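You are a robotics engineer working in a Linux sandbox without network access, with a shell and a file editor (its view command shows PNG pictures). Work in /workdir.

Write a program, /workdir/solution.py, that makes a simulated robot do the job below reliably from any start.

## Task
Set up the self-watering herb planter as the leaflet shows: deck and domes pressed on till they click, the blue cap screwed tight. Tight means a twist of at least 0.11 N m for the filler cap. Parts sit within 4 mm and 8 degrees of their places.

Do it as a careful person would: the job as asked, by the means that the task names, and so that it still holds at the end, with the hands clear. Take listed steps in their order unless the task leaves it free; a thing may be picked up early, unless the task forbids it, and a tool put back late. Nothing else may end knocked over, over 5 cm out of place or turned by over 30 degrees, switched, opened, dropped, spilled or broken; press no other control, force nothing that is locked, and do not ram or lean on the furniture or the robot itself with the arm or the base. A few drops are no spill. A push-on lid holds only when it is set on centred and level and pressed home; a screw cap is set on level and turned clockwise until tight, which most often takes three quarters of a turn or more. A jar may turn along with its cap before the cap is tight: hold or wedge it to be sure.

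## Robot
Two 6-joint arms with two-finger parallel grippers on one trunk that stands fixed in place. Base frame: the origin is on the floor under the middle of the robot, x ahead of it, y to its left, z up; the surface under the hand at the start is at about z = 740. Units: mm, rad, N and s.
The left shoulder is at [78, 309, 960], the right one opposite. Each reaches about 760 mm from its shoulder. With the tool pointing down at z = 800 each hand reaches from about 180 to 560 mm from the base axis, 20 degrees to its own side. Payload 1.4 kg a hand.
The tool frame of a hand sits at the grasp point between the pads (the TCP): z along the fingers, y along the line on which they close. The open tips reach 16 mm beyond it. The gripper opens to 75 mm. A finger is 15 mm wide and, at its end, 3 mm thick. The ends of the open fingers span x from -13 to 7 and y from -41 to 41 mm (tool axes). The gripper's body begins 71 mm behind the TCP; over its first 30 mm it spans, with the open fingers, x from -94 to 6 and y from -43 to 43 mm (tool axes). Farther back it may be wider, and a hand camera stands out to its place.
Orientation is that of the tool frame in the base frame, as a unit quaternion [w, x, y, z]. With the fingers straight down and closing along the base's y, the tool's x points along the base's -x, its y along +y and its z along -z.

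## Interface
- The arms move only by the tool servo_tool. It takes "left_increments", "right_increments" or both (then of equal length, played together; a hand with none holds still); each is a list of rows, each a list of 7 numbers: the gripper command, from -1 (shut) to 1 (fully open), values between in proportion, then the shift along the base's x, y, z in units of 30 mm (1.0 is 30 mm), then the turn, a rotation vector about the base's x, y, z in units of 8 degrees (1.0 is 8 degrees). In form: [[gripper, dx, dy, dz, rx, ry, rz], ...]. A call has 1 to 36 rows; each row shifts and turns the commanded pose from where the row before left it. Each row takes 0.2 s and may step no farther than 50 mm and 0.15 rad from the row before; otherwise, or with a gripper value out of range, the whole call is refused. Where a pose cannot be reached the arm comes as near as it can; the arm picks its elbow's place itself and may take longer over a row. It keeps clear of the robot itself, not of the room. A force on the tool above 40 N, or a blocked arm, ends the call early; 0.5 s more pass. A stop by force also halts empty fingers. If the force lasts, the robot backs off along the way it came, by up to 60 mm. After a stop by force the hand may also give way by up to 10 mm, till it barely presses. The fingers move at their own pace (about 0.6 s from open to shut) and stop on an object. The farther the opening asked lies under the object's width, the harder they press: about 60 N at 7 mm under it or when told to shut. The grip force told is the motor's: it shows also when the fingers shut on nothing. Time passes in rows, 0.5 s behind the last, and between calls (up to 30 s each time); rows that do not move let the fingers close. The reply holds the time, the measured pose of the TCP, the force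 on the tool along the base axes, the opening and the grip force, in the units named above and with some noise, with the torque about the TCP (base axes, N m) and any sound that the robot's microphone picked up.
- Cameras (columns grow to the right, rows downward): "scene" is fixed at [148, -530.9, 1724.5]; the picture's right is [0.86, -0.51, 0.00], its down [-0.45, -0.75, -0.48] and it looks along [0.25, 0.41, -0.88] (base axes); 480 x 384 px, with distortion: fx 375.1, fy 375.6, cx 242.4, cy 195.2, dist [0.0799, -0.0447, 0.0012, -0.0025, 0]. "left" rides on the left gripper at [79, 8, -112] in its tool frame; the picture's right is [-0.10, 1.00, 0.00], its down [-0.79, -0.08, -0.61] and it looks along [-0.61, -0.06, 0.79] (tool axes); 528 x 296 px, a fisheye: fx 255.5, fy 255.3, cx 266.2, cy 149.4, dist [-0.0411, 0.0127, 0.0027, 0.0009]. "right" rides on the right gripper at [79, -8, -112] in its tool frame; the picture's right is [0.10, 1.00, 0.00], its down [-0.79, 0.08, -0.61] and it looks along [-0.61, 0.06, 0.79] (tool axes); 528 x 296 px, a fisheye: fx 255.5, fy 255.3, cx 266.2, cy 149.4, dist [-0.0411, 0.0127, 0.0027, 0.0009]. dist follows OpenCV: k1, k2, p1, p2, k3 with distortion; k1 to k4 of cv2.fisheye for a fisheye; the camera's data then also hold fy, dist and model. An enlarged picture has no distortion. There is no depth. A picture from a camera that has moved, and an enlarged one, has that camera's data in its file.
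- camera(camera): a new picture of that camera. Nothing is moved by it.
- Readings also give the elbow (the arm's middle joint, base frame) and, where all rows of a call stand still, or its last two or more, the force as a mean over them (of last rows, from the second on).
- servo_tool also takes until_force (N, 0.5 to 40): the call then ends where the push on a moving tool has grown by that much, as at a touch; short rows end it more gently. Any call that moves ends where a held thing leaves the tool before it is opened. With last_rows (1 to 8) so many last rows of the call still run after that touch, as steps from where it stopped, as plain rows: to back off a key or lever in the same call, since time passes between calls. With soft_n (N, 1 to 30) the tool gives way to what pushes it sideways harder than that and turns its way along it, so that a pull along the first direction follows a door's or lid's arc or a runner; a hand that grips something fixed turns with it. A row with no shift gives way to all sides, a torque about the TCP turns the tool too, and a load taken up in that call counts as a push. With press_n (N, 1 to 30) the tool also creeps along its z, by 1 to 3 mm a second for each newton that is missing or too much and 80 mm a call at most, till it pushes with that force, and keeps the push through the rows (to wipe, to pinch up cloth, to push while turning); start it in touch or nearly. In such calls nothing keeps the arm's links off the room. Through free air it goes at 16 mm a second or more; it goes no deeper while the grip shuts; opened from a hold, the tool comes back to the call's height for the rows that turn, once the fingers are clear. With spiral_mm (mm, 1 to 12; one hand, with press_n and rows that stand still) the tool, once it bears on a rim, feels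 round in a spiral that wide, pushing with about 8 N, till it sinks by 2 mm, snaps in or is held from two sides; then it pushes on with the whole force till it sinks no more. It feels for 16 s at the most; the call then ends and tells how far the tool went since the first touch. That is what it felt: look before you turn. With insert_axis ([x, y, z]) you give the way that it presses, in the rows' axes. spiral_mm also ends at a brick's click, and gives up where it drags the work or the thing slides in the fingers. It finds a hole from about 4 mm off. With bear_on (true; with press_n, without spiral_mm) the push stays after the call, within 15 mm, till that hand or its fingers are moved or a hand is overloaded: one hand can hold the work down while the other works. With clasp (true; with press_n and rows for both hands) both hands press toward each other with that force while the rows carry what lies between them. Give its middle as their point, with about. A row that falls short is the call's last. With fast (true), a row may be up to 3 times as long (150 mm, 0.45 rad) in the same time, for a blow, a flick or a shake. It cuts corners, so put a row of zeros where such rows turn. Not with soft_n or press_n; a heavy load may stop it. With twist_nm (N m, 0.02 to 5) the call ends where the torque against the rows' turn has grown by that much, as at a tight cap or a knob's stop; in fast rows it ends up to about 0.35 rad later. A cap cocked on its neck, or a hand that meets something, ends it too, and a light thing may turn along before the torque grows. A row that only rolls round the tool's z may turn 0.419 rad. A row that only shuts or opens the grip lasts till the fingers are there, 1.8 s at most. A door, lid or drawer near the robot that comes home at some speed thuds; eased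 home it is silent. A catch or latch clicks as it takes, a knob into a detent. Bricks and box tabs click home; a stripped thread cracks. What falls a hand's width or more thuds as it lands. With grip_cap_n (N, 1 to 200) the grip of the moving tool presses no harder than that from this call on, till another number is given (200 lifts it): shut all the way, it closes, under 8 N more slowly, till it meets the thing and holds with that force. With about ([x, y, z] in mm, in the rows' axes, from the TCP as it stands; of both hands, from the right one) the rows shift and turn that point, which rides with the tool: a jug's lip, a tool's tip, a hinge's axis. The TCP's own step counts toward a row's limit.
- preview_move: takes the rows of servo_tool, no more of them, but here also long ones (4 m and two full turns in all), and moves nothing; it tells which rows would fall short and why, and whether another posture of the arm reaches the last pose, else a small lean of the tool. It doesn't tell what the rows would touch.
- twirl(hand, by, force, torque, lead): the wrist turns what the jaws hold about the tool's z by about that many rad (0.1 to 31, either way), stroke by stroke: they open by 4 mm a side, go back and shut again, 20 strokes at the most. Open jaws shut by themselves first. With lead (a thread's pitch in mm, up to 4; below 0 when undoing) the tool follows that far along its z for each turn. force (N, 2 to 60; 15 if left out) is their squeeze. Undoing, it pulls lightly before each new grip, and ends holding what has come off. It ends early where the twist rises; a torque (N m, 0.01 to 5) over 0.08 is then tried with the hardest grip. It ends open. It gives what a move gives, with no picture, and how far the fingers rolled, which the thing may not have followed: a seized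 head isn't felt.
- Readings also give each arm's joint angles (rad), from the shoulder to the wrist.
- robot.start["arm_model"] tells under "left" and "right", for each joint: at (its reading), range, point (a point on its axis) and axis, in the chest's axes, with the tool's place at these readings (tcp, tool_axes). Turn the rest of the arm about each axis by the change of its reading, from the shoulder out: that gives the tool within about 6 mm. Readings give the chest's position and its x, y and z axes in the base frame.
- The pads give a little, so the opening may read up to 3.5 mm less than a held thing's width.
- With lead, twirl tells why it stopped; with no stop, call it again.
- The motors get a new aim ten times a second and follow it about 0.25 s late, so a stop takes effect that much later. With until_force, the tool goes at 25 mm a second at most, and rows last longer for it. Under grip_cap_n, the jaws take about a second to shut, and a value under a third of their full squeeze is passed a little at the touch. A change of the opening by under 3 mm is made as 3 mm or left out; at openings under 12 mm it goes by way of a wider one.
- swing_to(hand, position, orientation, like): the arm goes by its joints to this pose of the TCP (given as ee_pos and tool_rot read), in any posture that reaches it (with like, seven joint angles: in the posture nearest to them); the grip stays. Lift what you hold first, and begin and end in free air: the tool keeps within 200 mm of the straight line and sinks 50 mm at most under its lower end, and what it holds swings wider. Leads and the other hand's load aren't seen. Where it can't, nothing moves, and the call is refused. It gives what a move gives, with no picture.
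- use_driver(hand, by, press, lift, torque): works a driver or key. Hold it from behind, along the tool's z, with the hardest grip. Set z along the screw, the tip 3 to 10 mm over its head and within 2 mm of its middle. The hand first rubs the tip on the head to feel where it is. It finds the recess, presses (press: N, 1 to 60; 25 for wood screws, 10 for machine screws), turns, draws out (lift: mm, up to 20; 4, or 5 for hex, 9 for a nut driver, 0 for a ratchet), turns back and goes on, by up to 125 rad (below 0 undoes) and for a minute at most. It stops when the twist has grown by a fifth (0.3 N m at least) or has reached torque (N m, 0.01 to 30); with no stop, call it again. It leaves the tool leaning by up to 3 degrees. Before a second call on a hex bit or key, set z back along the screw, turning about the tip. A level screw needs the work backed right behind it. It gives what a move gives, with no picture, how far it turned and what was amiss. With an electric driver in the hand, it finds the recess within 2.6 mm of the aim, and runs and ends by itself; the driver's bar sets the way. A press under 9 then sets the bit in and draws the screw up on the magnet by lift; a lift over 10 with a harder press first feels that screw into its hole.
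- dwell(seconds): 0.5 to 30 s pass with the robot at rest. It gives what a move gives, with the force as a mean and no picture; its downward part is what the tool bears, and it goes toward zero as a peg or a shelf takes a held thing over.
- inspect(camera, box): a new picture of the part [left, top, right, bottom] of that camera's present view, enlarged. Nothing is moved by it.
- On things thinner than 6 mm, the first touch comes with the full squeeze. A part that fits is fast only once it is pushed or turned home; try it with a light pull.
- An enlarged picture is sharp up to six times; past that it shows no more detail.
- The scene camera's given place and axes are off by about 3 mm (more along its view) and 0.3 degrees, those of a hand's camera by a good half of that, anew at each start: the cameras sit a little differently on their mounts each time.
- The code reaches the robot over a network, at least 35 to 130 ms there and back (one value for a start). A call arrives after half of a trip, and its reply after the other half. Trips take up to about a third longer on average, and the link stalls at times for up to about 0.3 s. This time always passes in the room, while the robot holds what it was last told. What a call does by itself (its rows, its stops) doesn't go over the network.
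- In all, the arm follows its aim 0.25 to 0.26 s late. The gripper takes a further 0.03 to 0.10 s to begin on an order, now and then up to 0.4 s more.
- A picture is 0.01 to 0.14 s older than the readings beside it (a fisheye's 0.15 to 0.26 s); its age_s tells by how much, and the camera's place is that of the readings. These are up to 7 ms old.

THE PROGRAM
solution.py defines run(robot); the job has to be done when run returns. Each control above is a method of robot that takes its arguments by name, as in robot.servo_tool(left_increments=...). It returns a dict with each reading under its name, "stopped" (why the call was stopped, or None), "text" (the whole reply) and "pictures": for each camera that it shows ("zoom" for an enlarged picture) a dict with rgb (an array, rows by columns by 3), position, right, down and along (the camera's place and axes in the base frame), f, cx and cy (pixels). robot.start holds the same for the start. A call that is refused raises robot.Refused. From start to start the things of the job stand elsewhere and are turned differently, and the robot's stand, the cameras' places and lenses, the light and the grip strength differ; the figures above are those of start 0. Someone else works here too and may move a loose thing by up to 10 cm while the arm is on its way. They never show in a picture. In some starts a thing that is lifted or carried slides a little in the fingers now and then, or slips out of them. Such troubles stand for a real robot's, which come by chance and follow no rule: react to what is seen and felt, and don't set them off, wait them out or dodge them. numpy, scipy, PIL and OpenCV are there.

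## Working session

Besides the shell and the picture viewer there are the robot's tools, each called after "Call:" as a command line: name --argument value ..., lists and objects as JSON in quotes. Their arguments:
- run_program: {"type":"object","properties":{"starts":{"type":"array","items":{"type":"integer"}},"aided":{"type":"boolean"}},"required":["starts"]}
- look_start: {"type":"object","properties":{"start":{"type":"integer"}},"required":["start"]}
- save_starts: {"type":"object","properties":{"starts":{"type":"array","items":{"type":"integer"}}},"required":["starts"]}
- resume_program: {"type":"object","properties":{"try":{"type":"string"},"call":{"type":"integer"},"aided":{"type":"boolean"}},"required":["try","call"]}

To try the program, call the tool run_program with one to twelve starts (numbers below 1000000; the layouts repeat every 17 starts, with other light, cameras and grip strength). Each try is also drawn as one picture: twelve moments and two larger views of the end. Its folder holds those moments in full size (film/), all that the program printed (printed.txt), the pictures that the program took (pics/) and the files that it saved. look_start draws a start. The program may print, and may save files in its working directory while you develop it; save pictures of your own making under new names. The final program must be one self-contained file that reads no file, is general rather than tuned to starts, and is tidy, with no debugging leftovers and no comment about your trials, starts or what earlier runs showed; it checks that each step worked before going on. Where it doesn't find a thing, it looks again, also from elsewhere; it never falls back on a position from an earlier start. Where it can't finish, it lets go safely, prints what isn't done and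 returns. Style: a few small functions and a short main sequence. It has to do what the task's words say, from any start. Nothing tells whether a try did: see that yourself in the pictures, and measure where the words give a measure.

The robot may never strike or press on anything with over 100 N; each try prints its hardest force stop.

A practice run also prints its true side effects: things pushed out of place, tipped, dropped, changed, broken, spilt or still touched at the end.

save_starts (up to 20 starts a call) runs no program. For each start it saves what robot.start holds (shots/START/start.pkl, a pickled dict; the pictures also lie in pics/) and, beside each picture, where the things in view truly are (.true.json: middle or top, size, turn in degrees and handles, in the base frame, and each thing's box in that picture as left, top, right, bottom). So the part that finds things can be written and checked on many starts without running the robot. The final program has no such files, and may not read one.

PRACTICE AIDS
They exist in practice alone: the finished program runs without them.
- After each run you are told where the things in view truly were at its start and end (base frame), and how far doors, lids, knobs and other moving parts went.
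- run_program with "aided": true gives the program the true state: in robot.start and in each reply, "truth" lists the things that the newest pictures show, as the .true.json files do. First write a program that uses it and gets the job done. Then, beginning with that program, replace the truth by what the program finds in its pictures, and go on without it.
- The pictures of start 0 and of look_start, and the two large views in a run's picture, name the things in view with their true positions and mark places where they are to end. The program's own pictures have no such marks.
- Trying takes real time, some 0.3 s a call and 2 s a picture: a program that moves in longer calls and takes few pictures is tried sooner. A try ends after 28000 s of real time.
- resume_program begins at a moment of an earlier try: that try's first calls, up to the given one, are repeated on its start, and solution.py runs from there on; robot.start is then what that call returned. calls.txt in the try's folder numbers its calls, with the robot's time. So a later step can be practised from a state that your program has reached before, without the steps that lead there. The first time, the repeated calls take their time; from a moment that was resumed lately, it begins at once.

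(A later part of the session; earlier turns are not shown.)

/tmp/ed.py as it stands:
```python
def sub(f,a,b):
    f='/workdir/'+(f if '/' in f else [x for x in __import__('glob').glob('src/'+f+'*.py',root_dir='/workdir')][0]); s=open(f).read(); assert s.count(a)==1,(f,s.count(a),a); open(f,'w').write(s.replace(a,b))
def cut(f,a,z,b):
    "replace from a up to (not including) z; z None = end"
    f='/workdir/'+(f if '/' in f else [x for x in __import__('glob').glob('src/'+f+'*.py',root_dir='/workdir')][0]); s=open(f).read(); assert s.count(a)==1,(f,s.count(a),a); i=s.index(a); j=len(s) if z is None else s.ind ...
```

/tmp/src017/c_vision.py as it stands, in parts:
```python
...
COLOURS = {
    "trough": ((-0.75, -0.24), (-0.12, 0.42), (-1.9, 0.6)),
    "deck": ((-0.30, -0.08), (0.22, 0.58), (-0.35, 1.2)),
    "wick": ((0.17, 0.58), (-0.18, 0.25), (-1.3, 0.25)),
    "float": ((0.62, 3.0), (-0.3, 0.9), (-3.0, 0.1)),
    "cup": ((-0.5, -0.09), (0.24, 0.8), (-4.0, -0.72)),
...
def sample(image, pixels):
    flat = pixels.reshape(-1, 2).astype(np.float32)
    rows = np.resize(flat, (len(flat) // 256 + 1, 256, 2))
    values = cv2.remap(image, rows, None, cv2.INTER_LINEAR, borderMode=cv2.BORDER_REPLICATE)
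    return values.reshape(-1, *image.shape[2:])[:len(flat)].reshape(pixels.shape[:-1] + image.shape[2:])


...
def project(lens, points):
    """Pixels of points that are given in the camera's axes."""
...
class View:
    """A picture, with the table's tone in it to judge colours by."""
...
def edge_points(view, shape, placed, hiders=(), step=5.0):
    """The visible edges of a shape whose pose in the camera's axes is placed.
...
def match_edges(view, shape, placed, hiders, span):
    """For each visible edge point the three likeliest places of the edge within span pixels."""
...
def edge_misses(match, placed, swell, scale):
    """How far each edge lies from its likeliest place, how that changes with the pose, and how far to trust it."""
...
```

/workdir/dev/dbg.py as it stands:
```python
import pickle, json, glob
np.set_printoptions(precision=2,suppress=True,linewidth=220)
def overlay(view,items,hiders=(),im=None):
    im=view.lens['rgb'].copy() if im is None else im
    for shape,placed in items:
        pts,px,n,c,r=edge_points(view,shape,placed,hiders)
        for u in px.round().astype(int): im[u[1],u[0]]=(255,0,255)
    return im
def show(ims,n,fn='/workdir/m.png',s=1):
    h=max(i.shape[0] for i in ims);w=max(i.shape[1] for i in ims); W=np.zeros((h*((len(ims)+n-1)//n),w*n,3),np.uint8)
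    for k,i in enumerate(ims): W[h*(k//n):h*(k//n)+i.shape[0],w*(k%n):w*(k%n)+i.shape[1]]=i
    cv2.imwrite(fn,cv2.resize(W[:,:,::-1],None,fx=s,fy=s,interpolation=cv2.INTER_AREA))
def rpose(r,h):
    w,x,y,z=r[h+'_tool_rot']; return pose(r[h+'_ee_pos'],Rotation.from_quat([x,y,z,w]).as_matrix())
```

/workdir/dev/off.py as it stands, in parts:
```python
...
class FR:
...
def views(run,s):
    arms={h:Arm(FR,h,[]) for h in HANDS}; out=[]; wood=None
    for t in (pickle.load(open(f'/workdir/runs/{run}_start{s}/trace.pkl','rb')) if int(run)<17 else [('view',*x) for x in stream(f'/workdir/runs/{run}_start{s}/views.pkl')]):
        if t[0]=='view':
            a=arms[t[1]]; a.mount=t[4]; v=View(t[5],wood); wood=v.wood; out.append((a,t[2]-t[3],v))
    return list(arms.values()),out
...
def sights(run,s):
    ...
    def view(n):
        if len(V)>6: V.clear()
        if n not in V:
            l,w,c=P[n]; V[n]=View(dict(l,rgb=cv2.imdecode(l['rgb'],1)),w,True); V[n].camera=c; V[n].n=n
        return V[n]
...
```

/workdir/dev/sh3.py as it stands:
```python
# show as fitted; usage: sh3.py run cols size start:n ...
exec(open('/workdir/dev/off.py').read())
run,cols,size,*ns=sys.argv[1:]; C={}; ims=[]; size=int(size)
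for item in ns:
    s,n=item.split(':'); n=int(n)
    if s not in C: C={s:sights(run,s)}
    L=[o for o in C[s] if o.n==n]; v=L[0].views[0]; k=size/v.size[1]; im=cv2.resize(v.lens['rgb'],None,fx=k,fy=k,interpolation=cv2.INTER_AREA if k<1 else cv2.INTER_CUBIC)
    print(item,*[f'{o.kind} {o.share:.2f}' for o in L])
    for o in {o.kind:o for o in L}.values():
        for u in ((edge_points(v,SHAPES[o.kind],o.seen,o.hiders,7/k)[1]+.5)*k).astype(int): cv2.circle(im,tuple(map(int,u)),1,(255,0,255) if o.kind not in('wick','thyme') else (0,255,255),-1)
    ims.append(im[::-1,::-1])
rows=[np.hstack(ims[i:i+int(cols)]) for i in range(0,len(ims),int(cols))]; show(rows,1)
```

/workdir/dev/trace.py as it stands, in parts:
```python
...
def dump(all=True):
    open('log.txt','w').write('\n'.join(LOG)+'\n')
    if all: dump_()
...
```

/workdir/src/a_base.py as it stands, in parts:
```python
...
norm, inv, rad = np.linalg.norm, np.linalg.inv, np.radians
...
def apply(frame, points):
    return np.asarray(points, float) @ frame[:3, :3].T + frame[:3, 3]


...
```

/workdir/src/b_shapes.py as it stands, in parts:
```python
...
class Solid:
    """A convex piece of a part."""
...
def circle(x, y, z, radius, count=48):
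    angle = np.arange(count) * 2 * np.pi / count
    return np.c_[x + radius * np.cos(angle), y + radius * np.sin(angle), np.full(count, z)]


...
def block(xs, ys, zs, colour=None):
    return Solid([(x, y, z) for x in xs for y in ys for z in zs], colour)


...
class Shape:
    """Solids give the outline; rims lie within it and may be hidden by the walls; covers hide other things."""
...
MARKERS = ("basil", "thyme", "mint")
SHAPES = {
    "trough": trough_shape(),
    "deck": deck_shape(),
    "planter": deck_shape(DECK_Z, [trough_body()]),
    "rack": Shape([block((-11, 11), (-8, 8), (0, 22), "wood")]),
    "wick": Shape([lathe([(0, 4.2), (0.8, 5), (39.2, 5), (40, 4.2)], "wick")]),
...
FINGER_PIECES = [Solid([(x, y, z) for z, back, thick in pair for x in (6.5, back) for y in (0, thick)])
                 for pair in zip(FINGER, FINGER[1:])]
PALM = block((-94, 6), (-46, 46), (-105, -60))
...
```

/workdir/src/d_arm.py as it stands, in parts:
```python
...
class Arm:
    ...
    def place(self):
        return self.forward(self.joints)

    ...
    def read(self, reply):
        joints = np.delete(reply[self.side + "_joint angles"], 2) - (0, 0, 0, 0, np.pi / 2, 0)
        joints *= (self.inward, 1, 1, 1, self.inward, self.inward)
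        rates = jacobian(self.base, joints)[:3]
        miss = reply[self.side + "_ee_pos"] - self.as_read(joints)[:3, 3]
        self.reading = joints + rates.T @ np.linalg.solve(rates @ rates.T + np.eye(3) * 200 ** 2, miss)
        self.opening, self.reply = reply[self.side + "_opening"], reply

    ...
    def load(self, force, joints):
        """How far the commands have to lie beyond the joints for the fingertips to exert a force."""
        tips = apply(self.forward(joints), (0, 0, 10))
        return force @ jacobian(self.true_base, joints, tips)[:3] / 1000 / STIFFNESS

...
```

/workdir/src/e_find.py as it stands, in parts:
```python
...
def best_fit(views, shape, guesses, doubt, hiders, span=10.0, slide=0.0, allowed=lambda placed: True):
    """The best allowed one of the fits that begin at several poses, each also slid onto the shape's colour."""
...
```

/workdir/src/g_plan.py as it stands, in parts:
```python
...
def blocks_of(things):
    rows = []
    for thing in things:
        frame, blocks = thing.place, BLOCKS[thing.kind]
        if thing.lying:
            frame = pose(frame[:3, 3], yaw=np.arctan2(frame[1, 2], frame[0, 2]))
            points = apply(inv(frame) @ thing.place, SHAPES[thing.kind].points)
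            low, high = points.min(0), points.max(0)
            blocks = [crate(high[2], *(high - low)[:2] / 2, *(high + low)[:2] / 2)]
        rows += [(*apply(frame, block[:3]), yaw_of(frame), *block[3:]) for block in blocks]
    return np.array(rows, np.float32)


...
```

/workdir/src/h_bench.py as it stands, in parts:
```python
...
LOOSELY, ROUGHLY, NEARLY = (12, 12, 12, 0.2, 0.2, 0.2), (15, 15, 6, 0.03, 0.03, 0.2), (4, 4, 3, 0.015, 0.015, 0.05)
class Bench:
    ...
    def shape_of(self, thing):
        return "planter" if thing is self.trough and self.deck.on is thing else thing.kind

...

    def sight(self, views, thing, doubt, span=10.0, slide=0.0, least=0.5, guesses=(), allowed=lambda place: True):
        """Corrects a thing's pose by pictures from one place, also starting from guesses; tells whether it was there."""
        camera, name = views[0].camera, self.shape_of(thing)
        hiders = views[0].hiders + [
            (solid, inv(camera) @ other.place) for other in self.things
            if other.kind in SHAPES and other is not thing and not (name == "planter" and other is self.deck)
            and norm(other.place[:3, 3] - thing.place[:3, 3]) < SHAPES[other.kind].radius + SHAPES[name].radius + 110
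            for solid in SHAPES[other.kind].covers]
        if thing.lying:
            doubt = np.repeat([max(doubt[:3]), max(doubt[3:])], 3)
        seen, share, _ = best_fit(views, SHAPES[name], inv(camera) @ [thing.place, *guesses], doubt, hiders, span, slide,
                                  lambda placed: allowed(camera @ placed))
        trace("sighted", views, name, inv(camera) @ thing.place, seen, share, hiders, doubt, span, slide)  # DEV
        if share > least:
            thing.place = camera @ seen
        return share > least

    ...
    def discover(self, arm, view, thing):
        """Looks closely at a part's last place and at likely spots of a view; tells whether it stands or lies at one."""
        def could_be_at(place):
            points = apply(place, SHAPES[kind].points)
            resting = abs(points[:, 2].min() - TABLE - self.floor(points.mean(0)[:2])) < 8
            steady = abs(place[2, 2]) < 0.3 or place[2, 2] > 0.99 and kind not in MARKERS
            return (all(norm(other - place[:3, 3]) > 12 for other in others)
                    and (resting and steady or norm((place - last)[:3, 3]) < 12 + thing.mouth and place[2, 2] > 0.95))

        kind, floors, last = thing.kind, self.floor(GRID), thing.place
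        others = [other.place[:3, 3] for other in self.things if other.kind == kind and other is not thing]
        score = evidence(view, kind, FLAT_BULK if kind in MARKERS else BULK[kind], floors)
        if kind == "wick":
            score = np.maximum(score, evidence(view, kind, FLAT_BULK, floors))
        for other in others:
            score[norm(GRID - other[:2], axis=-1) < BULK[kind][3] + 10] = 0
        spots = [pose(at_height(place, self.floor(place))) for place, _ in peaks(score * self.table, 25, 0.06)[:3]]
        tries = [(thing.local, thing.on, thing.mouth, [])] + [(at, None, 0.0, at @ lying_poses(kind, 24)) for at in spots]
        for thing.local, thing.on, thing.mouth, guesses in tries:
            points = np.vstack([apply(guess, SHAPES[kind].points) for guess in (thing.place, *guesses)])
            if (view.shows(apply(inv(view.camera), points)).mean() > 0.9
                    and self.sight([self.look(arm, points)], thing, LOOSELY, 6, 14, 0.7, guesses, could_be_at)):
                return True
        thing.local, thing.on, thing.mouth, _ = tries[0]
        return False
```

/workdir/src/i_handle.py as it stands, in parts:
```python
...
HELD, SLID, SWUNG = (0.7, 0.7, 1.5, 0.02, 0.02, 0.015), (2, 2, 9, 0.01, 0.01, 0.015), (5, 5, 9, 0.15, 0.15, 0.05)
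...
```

```bash
cd /workdir && cat > /tmp/e1.py <<'E'
exec(open('/tmp/ed.py').read())
cut('h','    def sight(self, views','        if thing.lying:\n            doubt','''    def hiders(self, view, thing):
        """The solids that may cover a thing in a view, with their poses in the camera's axes."""
        name = self.shape_of(thing)
        return view.hiders + [
            (solid, inv(view.camera) @ other.place) for other in self.things
            if other.kind in SHAPES and other is not thing and not (name == "planter" and other is self.deck)
            and norm(other.place[:3, 3] - thing.place[:3, 3]) < SHAPES[other.kind].radius + SHAPES[name].radius + 110
            for solid in SHAPES[other.kind].covers]

    def sight(self, views, thing, doubt, span=10.0, slide=0.0, least=0.5, guesses=(), allowed=lambda place: True):
        """Corrects a thing's pose by pictures from one place, also starting from guesses; tells whether it was there."""
        camera, name, hiders = views[0].camera, self.shape_of(thing), self.hiders(views[0], thing)
''')
sub('h','''            return (all(norm(other - place[:3, 3]) > 12 for other in others)
                    and (resting and steady or norm((place - last)[:3, 3]) < 12 + thing.mouth and place[2, 2] > 0.95))
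''','''            shown, whole = (len(edge_points(view, SHAPES[kind], inv(view.camera) @ place, hiders, 2.0)[0])
                            for hiders in (self.hiders(view, thing), ()))
            stayed = norm((place - last)[:3, 3]) < 12 + thing.mouth and place[2, 2] > 0.95
            return (stayed or resting and steady and shown > 0.5 * whole) and all(norm(others - place[:3, 3], axis=1) > 12)
''')
sub('h','''        others = [other.place[:3, 3] for other in self.things if other.kind == kind and other is not thing]
''','''        others = np.reshape([other.place[:3, 3] for other in self.things if other.kind == kind and other is not thing], (-1, 3))
''')
E
python /tmp/e1.py; for s in 63 64 65 71 72 74 77 78 79; do echo -- $s; python dev/lg.py 018 $s markers cap | cut -c1-420; done
```

```text
-- 63

basil@632,-208,748 R35 w36 >464,43,810 c2.87 a(1,2,1) g35.1 h#156(-2,0,0,0,-3,-1) O(2,-2,17,1) I(2,1,13,1) R(0,0,6,0) D(0,0,0,0) S(0,1,2,0) L#162(0,1,1,1)
basil@463,46,809 L20 w36 >462,186,810 c1.22 a(-1,-2,0) g35.1 h#167(0,1,0,0,0,0) O(1,0,20,1) I(0,1,4,2) D(0,0,0,2) S(1,0,1,2) L#173(1,0,2,1)
thyme@620,-72,748 R35 w36 >463,114,810 c2.72 a(2,3,-2) g35.1 h#178(-2,0,-1,0,-3,-1) O(6,-1,28,1) I(0,-1,5,2) D(0,-1,2,2) S(0,0,2,2) L#184(1,0,1,2)
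mint@628,-144,748 R35 w36 >463,45,809 c1.68 a(2,-5,1) a(0,1,0) g35.1 h#190(-3,0,4,1,0,1) O(1,1,20,1) I(2,1,10,1) R(5,2,8,1) D(4,1,-3,1) S(6,1,-2,0) O(1,0,17,0) I(-4,-2,2,2) D(-5,-2,-3,2) S(-5,0,-2,3) O(2,-4,18,0) I(2,2,11,1) R(2,2,11,1) S(-3,3,12,10) O(0,0,20,0) I(-2,-1,12,1) R(1,1,7,1) D(-1,2,5,1) S(1,2,6,1) O(1,-2,16,1) I(-1,2,12,2) R(2,12,12,2) S(0,14,12,2)
mint@464,51,838 R47 w36 >462,46,810 c2.81 h#212(0,0,0,0,0,0) O(2,3,22,0) I(1,1,10,1) D(1,1,4,1) S(1,1,6,1) O(1,-1,22,0) I(-2,-1,12,1) R(-7,5,4,1) D(-8,5,-2,1) S(-8,4,-1,2) O(-1,1,19,1) I(1,0,7,2) D(1,0,4,2) S(2,0,5,2) L#226(1,1,1,0)
mint@464,46,810 L20 w36 >464,46,810 c1.31 a(1,0,0) g35.1 h#231(1,0,0,0,-1,-1) O(3,-1,20,1) I(-2,0,13,1) R(0,0,4,0) D(0,0,0,0) S(1,0,2,1) L#237(1,0,1,1)
-- 64

basil@540,-320,748 R47 w36 >468,140,810 c2.52 a(4,0,-1) g35.0 h#165(0,0,-1,0,-1,0) O(1,-3,18,2) I(2,2,13,2) R(0,0,5,0) D(0,-1,-1,0) S(1,2,0,0) L#171(1,1,1,0)
thyme@580,-180,748 R35 w36 >466,74,809 c1.78 a(0,-2,1) g35.4 h#176(-2,2,2,-2,0,1) O(2,0,22,1) I(1,0,7,1) D(1,-1,0,1) S(1,1,1,0) L#182(0,1,2,1)
mint@560,-256,748 R28 w36 >467,4,809 c1.4 a(3,-4,-1) g35.0 h#187(0,1,0,0,-1,0) O(3,0,19,1) I(2,2,13,1) R(0,0,6,0) D(0,0,0,0) S(4,1,4,14) L#193(1,1,1,1)
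-- 65

basil@512,-460,748 R28 w36 >491,15,810 c1.45 a(5,-2,2) g35.0 h#176(-2,1,3,0,-2,0) O(2,3,18,1) I(-4,-2,13,3) R(0,0,5,0) D(0,0,-1,0) S(0,1,1,1) L#182(1,1,2,1)
thyme@508,-316,748 R20 w36 >501,-53,809 c1.29 a(4,-1,0) g35.0 h#187(-1,2,0,0,-2,0) O(3,-1,21,1) I(-4,-2,14,3) R(0,1,7,0) D(0,1,0,0) S(1,1,2,0) L#193(1,1,1,1)
mint@512,-388,748 R20 w36 >511,-122,810 c1.2 a(2,-3,-1) g35.0 h#198(-1,1,-1,0,-2,0) O(5,-3,22,1) I(0,0,5,2) D(0,0,0,2) S(1,0,1,3) L#204(1,1,1,0)
-- 71

mint@560,-292,748 R47 w36 >568,54,811 c3.04 a(2,-2,0) g35.0 h#195(-5,1,7,-1,2,0)
mint@553,59,862 R49 w36 >567,59,811 c2.93 h#197(0,0,1,0,1,0) O(-1,-1,18,0) I(0,2,10,0) R(2,4,11,1) S(1,5,12,1) O(-1,2,18,1) I(-1,2,10,1) R(-4,2,4,0) D(-5,2,-4,0) ~204mi.00 ~204mi.00 ~204mi.00 ~204mi.00 ~204mi.00 {held not seen} S(-3,1,-2,0) L#207(-9,0,0,0)
mint@557,60,811 L28 w36 >566,58,811 c2.31 a(2,1,2) g35.0 h#212(-1,0,2,1,-1,-1) O(1,-1,17,1) I(0,-1,9,1) D(0,-1,-1,1) S(0,0,1,1) L#218(1,0,1,1)
thyme@552,-220,748 R35 w36 >562,-12,812 c1.99 a(0,-1,2) g35.0 h#223(1,0,2,0,0,0) O(2,0,17,0) I(-1,0,2,1) D(0,1,-1,1) S(0,0,1,1) L#229(0,1,1,1)
basil@568,-356,748 R28 w36 >556,-81,811 c1.52 a(-1,0,2) g35.0 h#234(-1,0,2,0,-1,0) O(2,2,22,0) I(0,1,6,1) D(0,0,-1,1) S(0,0,1,1) L#240(0,0,1,1)
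-- 72

mint@508,-252,748 R47 w36 >572,69,811 c3.83 a(1,1,2) g35.0 h#182(1,0,2,0,-1,0) O(4,-2,17,2) I(0,-1,1,3) D(-1,-1,0,3) S(1,2,15,3) O(-2,0,18,1) I(-1,0,2,1) D(0,0,0,1) S(0,1,2,1) L#192(0,2,3,0)
thyme@508,-168,748 R35 w36 >564,-1,809 c3.22 a(0,-3,3) a(3,-1,2) g35.0 h#198(-1,1,2,0,0,0) O(4,-3,17,0) I(2,3,17,2) R(4,2,14,1) S(3,4,14,1) O(3,2,23,1) I(-1,1,12,1) R(3,4,17,1) S(9,8,28,5) O(2,3,23,1) I(8,6,13,1) R(7,4,14,2) S(14,7,26,3) ~212pl.56 O(8,5,40,2) I(4,2,14,1) R(1,0,13,1) S(7,3,19,1) O(-1,2,20,1) I(5,8,14,1) R(6,7,14,2) S(11,8,23,3)
thyme@569,4,849 R32 w36 >557,-70,811 c3.54 h#220(0,0,0,0,0,0) O(1,0,17,0) I(1,0,14,1) R(4,2,14,2) S(4,4,15,2) O(4,0,20,0) I(-2,2,6,1) D(-2,1,0,1) S(-2,1,2,1) L#230(0,0,2,2)
thyme@559,-71,810 R35 w36 >565,-1,811 c2.32 a(6,0,2) a(8,-2,3) a(1,-1,1) g35.2 h#237(1,-1,0,1,-1,-2) O(2,1,23,0) I(2,3,14,0) R(1,4,14,1) S(2,4,14,1) O(-1,3,17,0) I(5,4,14,1) R(0,3,15,1) S(4,3,19,2) O(0,2,16,0) I(6,4,18,0) R(3,4,14,1) S(4,1,14,1) O(1,4,25,2) I(3,2,14,2) R(3,2,14,1) S(6,-1,14,2) O(-1,3,21,0) I(-1,2,13,1) R(7,6,14,2) S(9,4,14,2)
thyme@566,4,850 R34 w36 >557,-70,811 c3.55 h#259(0,0,0,0,0,0) O(0,-1,19,0) I(1,-1,11,1) R(-1,0,4,0) D(-1,-2,0,0) S(0,1,2,0) L#265(-1,1,1,1)
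thyme@560,-72,811 R41 w36 >566,-2,811 c3.52 a(6,1,2) a(3,0,0) g35.0 h#271(-1,0,2,1,2,1) O(2,-3,17,2) I(0,1,11,3) R(1,-1,6,1) D(1,-2,-2,1) S(3,1,-1,1) L#277(0,1,1,0)
basil@504,-312,748 R35 w36 >559,-70,811 c1.62 a(6,-1,1) a(4,-1,1) g34.9 h#283(0,1,1,0,0,0) O(1,0,20,1) I(-1,0,7,2) D(-2,0,-1,2) S(0,1,0,1) L#289(0,1,1,1)
-- 74

basil@572,-312,748 R35 w36 >511,23,811 c3.14 a(1,1,1) g35.1 h#180(0,0,0,0,-2,-1) O(4,0,20,1) I(-1,-1,5,2) D(0,-1,0,2) S(0,0,2,2) L#186(0,0,1,1)
basil@511,23,810 L28 w36 >518,163,810 c1.44 a(0,1,2) g35.0 h#191(0,0,2,0,0,0) O(1,0,22,0) I(-1,0,4,1) D(-1,-1,0,1) S(0,0,2,1) L#197(1,0,2,1)
thyme@524,-176,748 R47 w36 >514,92,810 c2.29 a(2,4,1) g35.2 h#202(-1,0,1,1,1,-2) O(4,-3,20,0) I(2,4,13,2) R(-1,1,6,0) D(-1,0,-1,0) S(0,1,1,1) L#208(0,1,1,0)
mint@552,-248,748 R35 w36 >511,24,810 c1.69 a(5,-1,0) g35.0 h#213(-5,1,9,4,2,2)
mint@500,25,862 R38 w36 >512,22,810 c1.36 h#215(0,0,0,0,0,0) O(3,-2,20,0) I(1,1,10,1) D(2,2,8,1) S(3,3,10,1) O(0,-1,19,1) I(-1,0,5,0) D(-2,0,-5,0) S(-3,1,-2,1) L#225(-10,1,2,1)
mint@502,24,811 L28 w36 >512,22,809 c1.51 a(0,0,-1) g35.0 h#230(0,0,-1,0,-1,0) O(-1,1,18,1) I(0,0,8,1) D(-1,0,0,1) S(0,1,2,1) L#236(1,1,1,1)
-- 77

basil@520,-468,748 R35 w36 >482,49,810 c1.67 a(2,2,1) g35.1 h#171(-1,-1,2,0,0,-2) O(0,0,20,1) I(0,2,11,0) R(0,1,5,0) D(-1,1,0,0) S(1,2,1,0) L#177(0,1,1,1)
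thyme@536,-328,748 R20 w36 >482,-21,810 c1.37 a(1,-1,1) g35.1 h#182(-1,1,1,0,-1,0) O(2,-3,18,1) I(1,0,7,2) D(0,0,0,2) S(1,0,1,2) L#188(1,0,1,1)
mint@528,-400,748 R20 w36 >481,-91,810 c1.2 a(2,0,-1) g35.1 h#193(3,0,0,1,0,0) O(3,-1,21,1) I(-4,-2,14,1) R(0,1,8,0) D(0,1,0,0) S(1,2,2,1) L#199(2,2,1,1)
-- 78

basil@508,-316,748 R47 w36 >480,138,810 c2.77 a(2,0,2) g35.0 h#179(3,0,1,0,1,0) O(4,1,20,0) I(1,-2,9,1) D(1,0,-2,1) S(3,2,0,1) L#185(0,1,1,0)
thyme@508,-172,748 R35 w36 >474,71,809 c1.95 a(0,-3,2) g35.0 h#190(-1,1,1,-1,-2,0) O(5,0,20,0) I(0,1,13,2) R(0,0,8,0) D(-1,0,-1,0) S(0,1,2,0) L#196(1,1,1,1)
mint@508,-248,748 R28 w36 >474,1,810 c1.41 a(1,-3,1) g35.0 h#201(1,1,0,-1,-1,0) O(4,2,21,1) I(-1,0,4,1) D(-1,0,0,1) S(-1,1,2,1) L#207(1,1,1,1)
-- 79

basil@612,-312,748 R28 w36 >465,1,810 c2.78 a(-2,2,0) g35.4 h#157(0,-1,-2,1,-1,-2) O(2,0,20,0) I(-2,1,5,1) D(-3,1,0,2) S(-1,0,2,2) L#163(0,0,2,1)
basil@463,2,810 L20 w36 >474,142,810 c1.34 a(-1,-1,0) g35.0 h#168(1,1,0,0,0,1) O(0,1,21,0) I(-3,1,13,1) R(0,0,5,0) D(-1,0,0,0) S(0,0,1,0) L#174(0,0,2,1)
thyme@616,-172,748 R35 w36 >469,71,810 c1.83 a(-2,0,-1) g35.0 h#179(1,0,-2,-1,1,0) O(1,0,18,0) I(3,2,13,1) R(-1,0,4,0) D(-2,1,-1,0) S(0,1,2,0) L#185(0,1,2,0)
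mint@616,-244,748 R28 w36 >462,3,809 c1.48 a(2,-2,-1) g35.0 h#190(-4,0,1,0,-1,0) O(4,0,22,1) I(0,1,5,1) D(0,1,-1,1) S(0,2,1,1) L#196(1,1,1,1)
```

```bash
cd /workdir && grep -n -A24 "MARKER\|marker" src/b_shapes.py | sed -n 1,60p; python dev/sh3.py 018 4 420 71:194 71:196 71:200 71:207 74:212 74:214 74:222 74:225;
```

```text
121:def marker_shape(colour):
122-    return Shape([block((-17.8, 17.8), (-2.5, 2.5), (24.7, 44), colour), block((-6, 6), (-2.5, 2.5), (0, 26), colour)],
123-                 round_=False)
124-
125-
126:MARKERS = ("basil", "thyme", "mint")
127-SHAPES = {
128-    "trough": trough_shape(),
129-    "deck": deck_shape(),
130-    "planter": deck_shape(DECK_Z, [trough_body()]),
131-    "rack": Shape([block((-11, 11), (-8, 8), (0, 22), "wood")]),
132-    "wick": Shape([lathe([(0, 4.2), (0.8, 5), (39.2, 5), (40, 4.2)], "wick")]),
133-    "float": Shape([lathe([(0, 8), (1, 9), (16, 9), (17, 8)], "float"),
134-                    lathe([(16, 3), (81.3, 3), (82, 2.3)], "float")]),
135-    "cup": Shape([lathe([(0, 17.1), (2.4, 19.1), (29, 19.1)], "cup"), lathe([(27.9, 25), (31, 25)], "cup"),
136-                  lathe([(30, 19.9), (41.2, 19.9), (43, 18.9)], "cup")]),
137-    "pellet": Shape([lathe([(0, 13.7), (2.3, 16), (46.7, 16)], "pellet")]),
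138-    "dome": Shape([lathe([(0, 24), (34.8, 24), (41.4, 20.9), (45, 14.7)], "dome")]),
139-    "cap": Shape([lathe([(0, 17.6), (16, 17.6), (17, 16.6)], "cap")]),
140:    **{name: marker_shape(name) for name in MARKERS},
141-}
142-
143-# Cross sections of a finger: place along the tool's z, its back edge in x, its thickness.
144-FINGER = ((16, -7, 3), (0, -19, 6), (-14, -31, 11), (-30, -48, 22), (-42, -70, 31), (-62, -94, 32))
145-FINGER_PIECES = [Solid([(x, y, z) for z, back, thick in pair for x in (6.5, back) for y in (0, thick)])
146-                 for pair in zip(FINGER, FINGER[1:])]
147-PALM = block((-94, 6), (-46, 46), (-105, -60))
148-
149-
150-def gripper_pieces(tool, opening):
151-    """The solids of a gripper, each with its pose."""
152-    mirror = np.diag([1.0, -1, 1, 1])
153-    return [(PALM, tool)] + [(piece, tool @ side @ pose((0, opening / 2, 0)))
154-                             for side in (np.eye(4), mirror) for piece in FINGER_PIECES]
155-
156-
71:194 mint 0.68 mint 0.69 mint 0.83
71:196 mint 0.94
71:200 mint 1.00
71:207 mint 0.99
74:212 mint 0.65 mint 0.62 mint 0.83
74:214 mint 0.79
74:222 mint 0.83
74:225 mint 0.98
```

View /workdir/m.png

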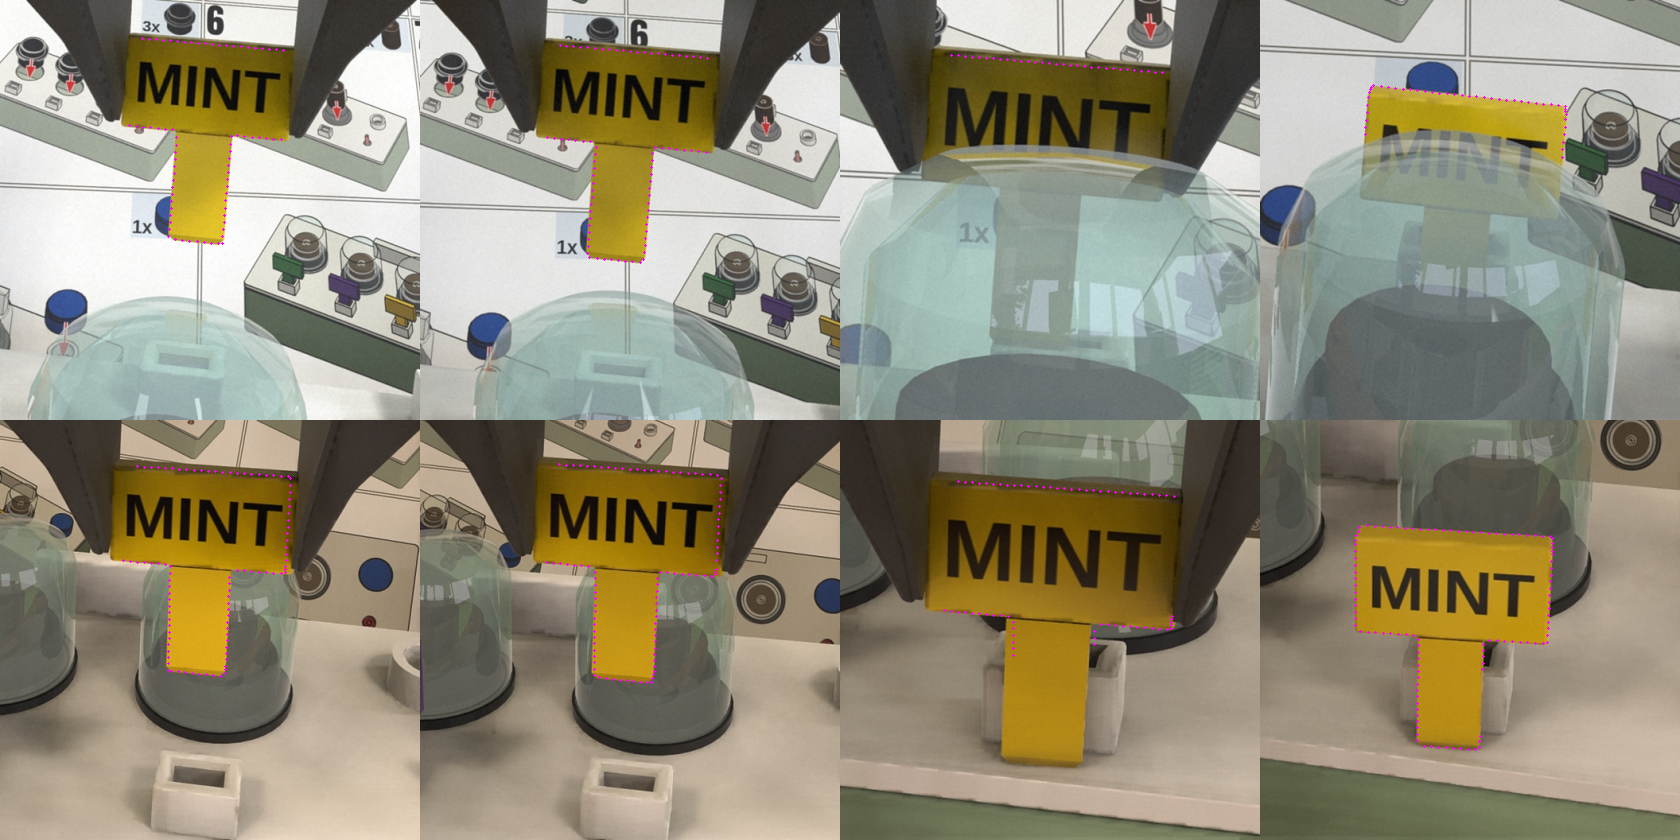

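```bash
cd /workdir && cat > /tmp/t.py <<'E'
exec(open('/workdir/dev/off.py').read())
np.set_printoptions(precision=2)
def go(label):
    print(label)
    for s,ns in ((71,(194,)),(74,(212,)),(63,(189,)),(68,(282,316,363))):
        for o in sights('018',s):
            if o.n in ns and o.kind=='mint' and o.doubt==HELD and o.span==4:
                p,sh,_=best_fit(o.views,SHAPES['mint'],[o.guess],HELD,o.hiders,4,0); q,sh2,_=best_fit(o.views,SHAPES['mint'],[o.guess],SWUNG,o.hiders,12,25)
                v=o.views[0]; top=project(v.lens,apply(p,[(0,0,44),(5,0,44),(-5,0,44)]))
                print(' ',s,o.n,'%.2f %.2f'%(sh,sh2),(p-o.guess)[:3,3],(q-o.guess)[:3,3],'top',(sample(v.tones,top)-v.wood).mean(0))
go('now')
COLOURS['mint']=((-0.2, 0.15), (-2.6, -0.45), (-1.6, 0.7)); go('dark')
COLOURS['mint']=((-0.2, 0.15), (-2.6, -0.3), (-1.6, 0.7)); go('dark,pale')
E
OMP_NUM_THREADS=1 python /tmp/t.py
```

```text
now
  71 194 0.68 0.83 [-0.07  1.14  0.32] [-0.08  0.14  8.12] top [-0.08 -0.1  -0.36]
  74 212 0.65 0.83 [-0.23  0.14  0.  ] [-0.51 -0.74  8.77] top [-0.03 -0.62 -0.32]
  63 189 0.69 0.82 [0.16 0.84 1.02] [-0.04 -0.37  6.32] top [-0.07 -0.6  -0.68]
  68 282 0.66 0.71 [ 0.08  1.11 -0.19] [0.43 0.44 7.9 ] top [-0.02 -0.78 -0.51]
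  68 316 0.72 0.86 [0.41 1.04 1.14] [ 0.53 -1.12  7.66] top [-0.02 -0.82 -0.54]
  68 363 0.51 0.87 [0.5  0.63 0.21] [ 0.72 -0.08 10.54] top [ 0.02 -1.41 -0.5 ]
dark
  71 194 0.68 0.82 [-0.07  1.14  0.32] [-0.09  0.14  8.12] top [-0.08 -0.1  -0.36]
  74 212 0.65 0.81 [-0.23  0.14 -0.  ] [-0.51 -0.71  8.71] top [-0.03 -0.62 -0.32]
  63 189 0.61 0.81 [0.28 0.24 0.11] [-0.03 -0.36  6.31] top [-0.07 -0.66 -0.62]
  68 282 0.66 0.70 [ 0.08  1.11 -0.19] [0.42 0.42 7.96] top [-0.02 -0.78 -0.51]
  68 316 0.73 0.87 [0.41 1.04 1.14] [ 0.51 -1.14  7.7 ] top [-0.02 -0.83 -0.54]
  68 363 0.64 0.88 [0.51 1.15 0.09] [ 0.74 -0.08 10.53] top [-0.02 -0.46 -0.55]
dark,pale
  71 194 0.86 0.96 [-0.1   1.54 -0.21] [-0.18  1.76  3.13] top [-0.13  0.12 -0.12]
  74 212 0.65 0.82 [-0.23  0.14  0.  ] [-0.51 -0.74  8.78] top [-0.03 -0.62 -0.32]
  63 189 0.68 0.81 [ 0.2   0.14 -0.04] [-0.03 -0.34  6.26] top [-0.06 -0.73 -0.56]
  68 282 0.66 0.73 [ 0.08  1.11 -0.19] [0.42 0.43 7.91] top [-0.02 -0.78 -0.51]
  68 316 0.95 0.86 [ 0.39  1.5  -0.46] [ 0.51 -1.12  7.64] top [-0.1  -0.13 -0.56]
  68 363 0.64 0.89 [0.51 1.16 0.09] [ 0.71 -0.07 10.53] top [-0.03 -0.45 -0.56]
```

```bash
cd /workdir && cat > /tmp/t.py <<'E'
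exec(open('/workdir/dev/off.py').read())
ims=[]
for s,ns in ((71,(194,222)),(74,(212,179)),(63,(189,)),(68,(282,))):
    done=set()
    for o in sights('018',s):
        if o.n in ns and o.kind in MARKERS and o.doubt==HELD and o.n not in done:
            done.add(o.n); v=o.views[0]; p=o.seen
            px=project(v.lens,apply(p,SHAPES[o.kind].points)); c=px.mean(0); h=np.ptp(px,axis=0).max()*.62; k=620/(2*h)
            im=cv2.warpAffine(v.lens['rgb'],np.array([[k,0,-(c[0]-h)*k],[0,k,-(c[1]-h)*k]]),(620,620),flags=cv2.INTER_CUBIC)
            m=match_edges(v,SHAPES[o.kind],p,o.hiders,2.0); mi,_,w=edge_misses(m,p,0,.6)
            for u,a,b in zip(project(v.lens,apply(p,m[1])),mi,w): cv2.circle(im,tuple(((u-c+h)*k).astype(int)),2,(0,255,0) if b>0 and abs(a)<1.5 else (255,0,0),-1)
            ims.append(im[::-1,::-1]); print(s,o.n,o.share,v.zoom,v.size)
show([np.hstack(ims[:3]),np.hstack(ims[3:])],1)
E
OMP_NUM_THREADS=1 python /tmp/t.py
```

```text
71 194 0.6793893129770993 3.4501960784313725 [528 528]
71 222 0.9078947368421053 3.788627450980392 [528 528]
74 179 0.972972972972973 3.8360784313725493 [528 528]
74 212 0.6486486486486487 3.8031372549019604 [528 528]
63 189 0.6853146853146853 3.7454901960784315 [528 528]
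68 282 0.6597222222222222 3.724705882352941 [528 528]
```

View /workdir/m.png

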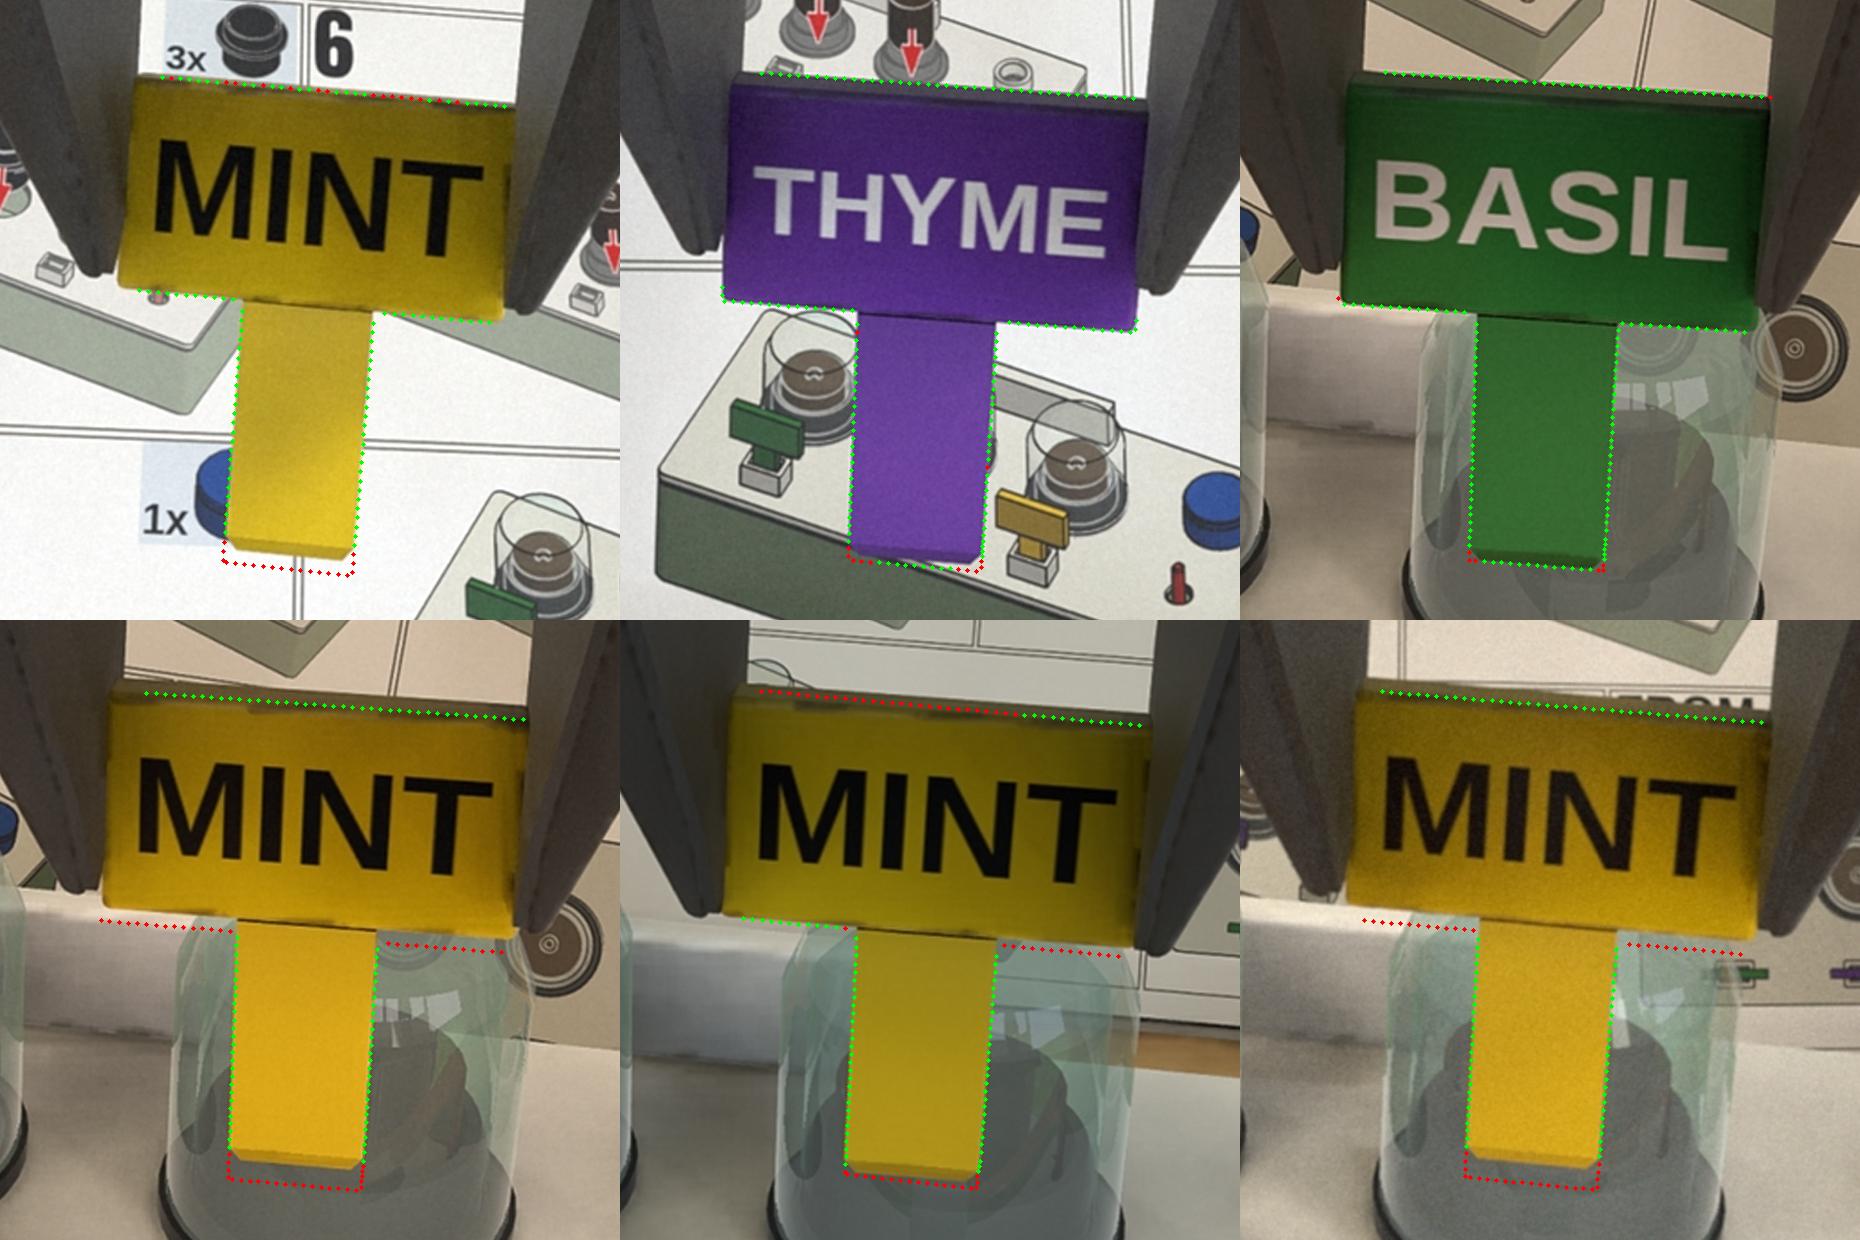

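```bash
cd /workdir && sed -n 1,75p src/b_shapes.py; cat > /tmp/mk.py <<'E'
exec(open('/workdir/dev/off.py').read())
D=[]
for s in (63,64,65,66,68,71,72,74,77,78,79):
    last=None; seen=set()
    for o in sights('018',s):
        if o.kind in MARKERS and o.n not in seen:
            seen.add(o.n)
            if o.doubt==HELD and last is not None and last.doubt==NEARLY and o.n-last.n<=2:
                D.append((s,o.kind,*[(dict(x.views[0].lens),x.views[0].wood,x.guess,x.seen,x.h,x.n) for x in (last,o)]))
            last=o
pickle.dump(D,open('/tmp/mk.pkl','wb')); print(len(D))
E
OMP_NUM_THREADS=1 python /tmp/mk.py
```

```text
# ---------------------------------------------------------------- shapes

class Solid:
    """A convex piece of a part."""

    def __init__(self, points, colour=None):
        hull = ConvexHull(points)
        self.colour, self.points = colour, hull.points[hull.vertices]
        self.planes = np.unique(hull.equations.round(5), axis=0)
        edges = [(np.delete(face, k), i, j) for i, face in enumerate(hull.simplices)
                 for k, j in enumerate(hull.neighbors[i])
                 if i < j and hull.equations[i, :3] @ hull.equations[j, :3] < 0.99999]
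        self.ends = hull.points[np.array([edge[0] for edge in edges])]
        self.sides = hull.equations[np.array([edge[1:] for edge in edges])]
        self.middle = (self.points.min(0) + self.points.max(0)) / 2
        self.radius = norm(self.points - self.middle, axis=1).max()

    def outline(self, eye, spacing):
        """Points, tangents and outward directions along the outline seen from eye."""
        facing = self.sides @ np.r_[eye, 1] > 0
        chosen = facing[:, 0] != facing[:, 1]
        start, run = self.ends[chosen, 0], self.ends[chosen, 1] - self.ends[chosen, 0]
        length = norm(run, axis=1)
        total = np.r_[0, np.cumsum(length)]
        along = np.arange(spacing / 2, total[-1], spacing)
        k = np.searchsorted(total, along) - 1
        points = start[k] + run[k] * ((along - total[k]) / length[k])[:, None]
        return points, run[k] / length[k, None], self.sides[chosen][k, :, :3].sum(1)

    def hides(self, eye, points, margin=0.0, reach=1.0):
        """Which rays from eye meet the piece before they have gone reach times the way to the points."""
        rays = points - eye
        near = norm(np.cross(self.middle - eye, rays), axis=1) < (self.radius + abs(margin) * 2) * norm(rays, axis=1)
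        rate = rays[near] @ self.planes[:, :3].T
        rate[np.abs(rate) < 1e-9] = 1e-9
        cut = (margin - self.planes @ np.r_[eye, 1]) / rate
        enter = np.where(rate < 0, cut, 0).max(1, initial=0)
        near[near] = enter < np.where(rate > 0, cut, reach).min(1, initial=reach)
        return near


def circle(x, y, z, radius, count=48):
    angle = np.arange(count) * 2 * np.pi / count
    return np.c_[x + radius * np.cos(angle), y + radius * np.sin(angle), np.full(count, z)]


def lathe(profile, colour=None, x=0.0, y=0.0):
    return Solid(np.vstack([circle(x, y, z, radius) for z, radius in profile]), colour)


def block(xs, ys, zs, colour=None):
    return Solid([(x, y, z) for x in xs for y in ys for z in zs], colour)


def slab(profile, colour):
    """The planter's rounded oblong, drawn in by an inset at each height."""
    return Solid(np.vstack([circle(x * 144, y * 54, z, 6 - inset, 16) for z, inset in profile
                            for x in (-1, 1) for y in (-1, 1)]), colour)


def rim(points, colour, dark_inside=True, half=0):
    """A level edge within a part, anticlockwise, with a darker side: a hole or a socket's top.

    Of a hole, half picks what is near the eye (1) or far from it (-1)."""
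    following = np.roll(points, -1, axis=0)
    tangents = (following - points) / norm(following - points, axis=1)[:, None]
    return (points + following) / 2, tangents, np.cross(tangents, UP) * (-1 if dark_inside else 1), colour, half


def oblong(x, y, z, a, b, count=3):
    corners = np.array([(x - a, y - b, z), (x + a, y - b, z), (x + a, y + b, z), (x - a, y + b, z)])
    return np.vstack([np.linspace(corners[k], corners[(k + 1) % 4], count * (2 - k % 2), endpoint=False)
                      for k in range(4)])


45
```

```bash
cd /workdir && cat > /tmp/t.py <<'E'
exec(open('/workdir/dev/off.py').read())
np.set_printoptions(precision=2)
D=pickle.load(open('/tmp/mk.pkl','rb'))
def H(h): return [((FINGER_PIECES+[PALM] if k=='f' else SHAPES[k].covers)[i],f) for (k,i),f in h]
def go(label,mk):
    R=[]
    for s,kind,a,b in D:
        sh=mk(kind); out=[]
        v=View(a[0],a[1],True); p,s1,_=best_fit([v],sh,[a[2]],NEARLY,H(a[4]),6,12)
        g=b[2]@inv(a[3])@p
        v=View(b[0],b[1],True); q,s2,_=best_fit([v],sh,[g],HELD,H(b[4]),4,0); r,s3,_=best_fit([v],sh,[g],SWUNG,H(b[4]),12,25)
        mid=(0,0,30); R.append((kind=='mint',s1,s2,s3,(apply(q,mid)-apply(g,mid))[2],(apply(r,mid)-apply(g,mid))[2]))
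    R=np.array(R,float); print(label)
    for m in (0,1):
        x=R[R[:,0]==m]; print('  mint' if m else '  rest',len(x),'share',x[:,1:4].mean(0),'min',x[:,1:4].min(0),'dz',x[:,4:].mean(0),x[:,4:].std(0))
def mk(c=1.3,z0=0,top=44,t=2.5,low=24.7):
    return lambda k:Shape([block((-17.8,17.8),(-t,t),(low,top),k),Solid([(x*(6-i),y*(2.5-i),z) for z,i in((z0,c),(z0+c,0),(26,0)) for x in(-1,1) for y in(-1,1)],k)],round_=False)
go('now',lambda k:SHAPES[k]); go('chamfer',mk())
for b in(-.3,-.15):
    COLOURS['mint']=((-0.2, 0.15), (-2.6, b), (-1.2, 0.7)); go(f'chamfer pale {b}',mk())
E
OMP_NUM_THREADS=1 python /tmp/t.py
```

```text
now
  rest 28 share [0.98 0.9  0.96] min [0.87 0.62 0.89] dz [-0.35 -0.07] [0.65 1.7 ]
  mint 17 share [0.93 0.79 0.81] min [0.74 0.51 0.63] dz [-0.15  6.18] [0.41 5.09]
chamfer
  rest 28 share [0.98 0.95 0.97] min [0.88 0.6  0.95] dz [0.29 1.04] [0.71 1.93]
  mint 17 share [0.93 0.8  0.81] min [0.71 0.64 0.61] dz [0.07 8.59] [0.66 4.37]
chamfer pale -0.3
  rest 28 share [0.98 0.95 0.97] min [0.88 0.6  0.95] dz [0.29 1.04] [0.71 1.93]
  mint 17 share [0.96 0.89 0.93] min [0.77 0.73 0.7 ] dz [0.2  4.94] [0.68 4.44]
chamfer pale -0.15
  rest 28 share [0.98 0.95 0.97] min [0.88 0.6  0.95] dz [0.29 1.04] [0.71 1.93]
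  mint 17 share [0.98 0.95 0.96] min [0.95 0.79 0.92] dz [0.39 1.57] [0.62 1.84]
```

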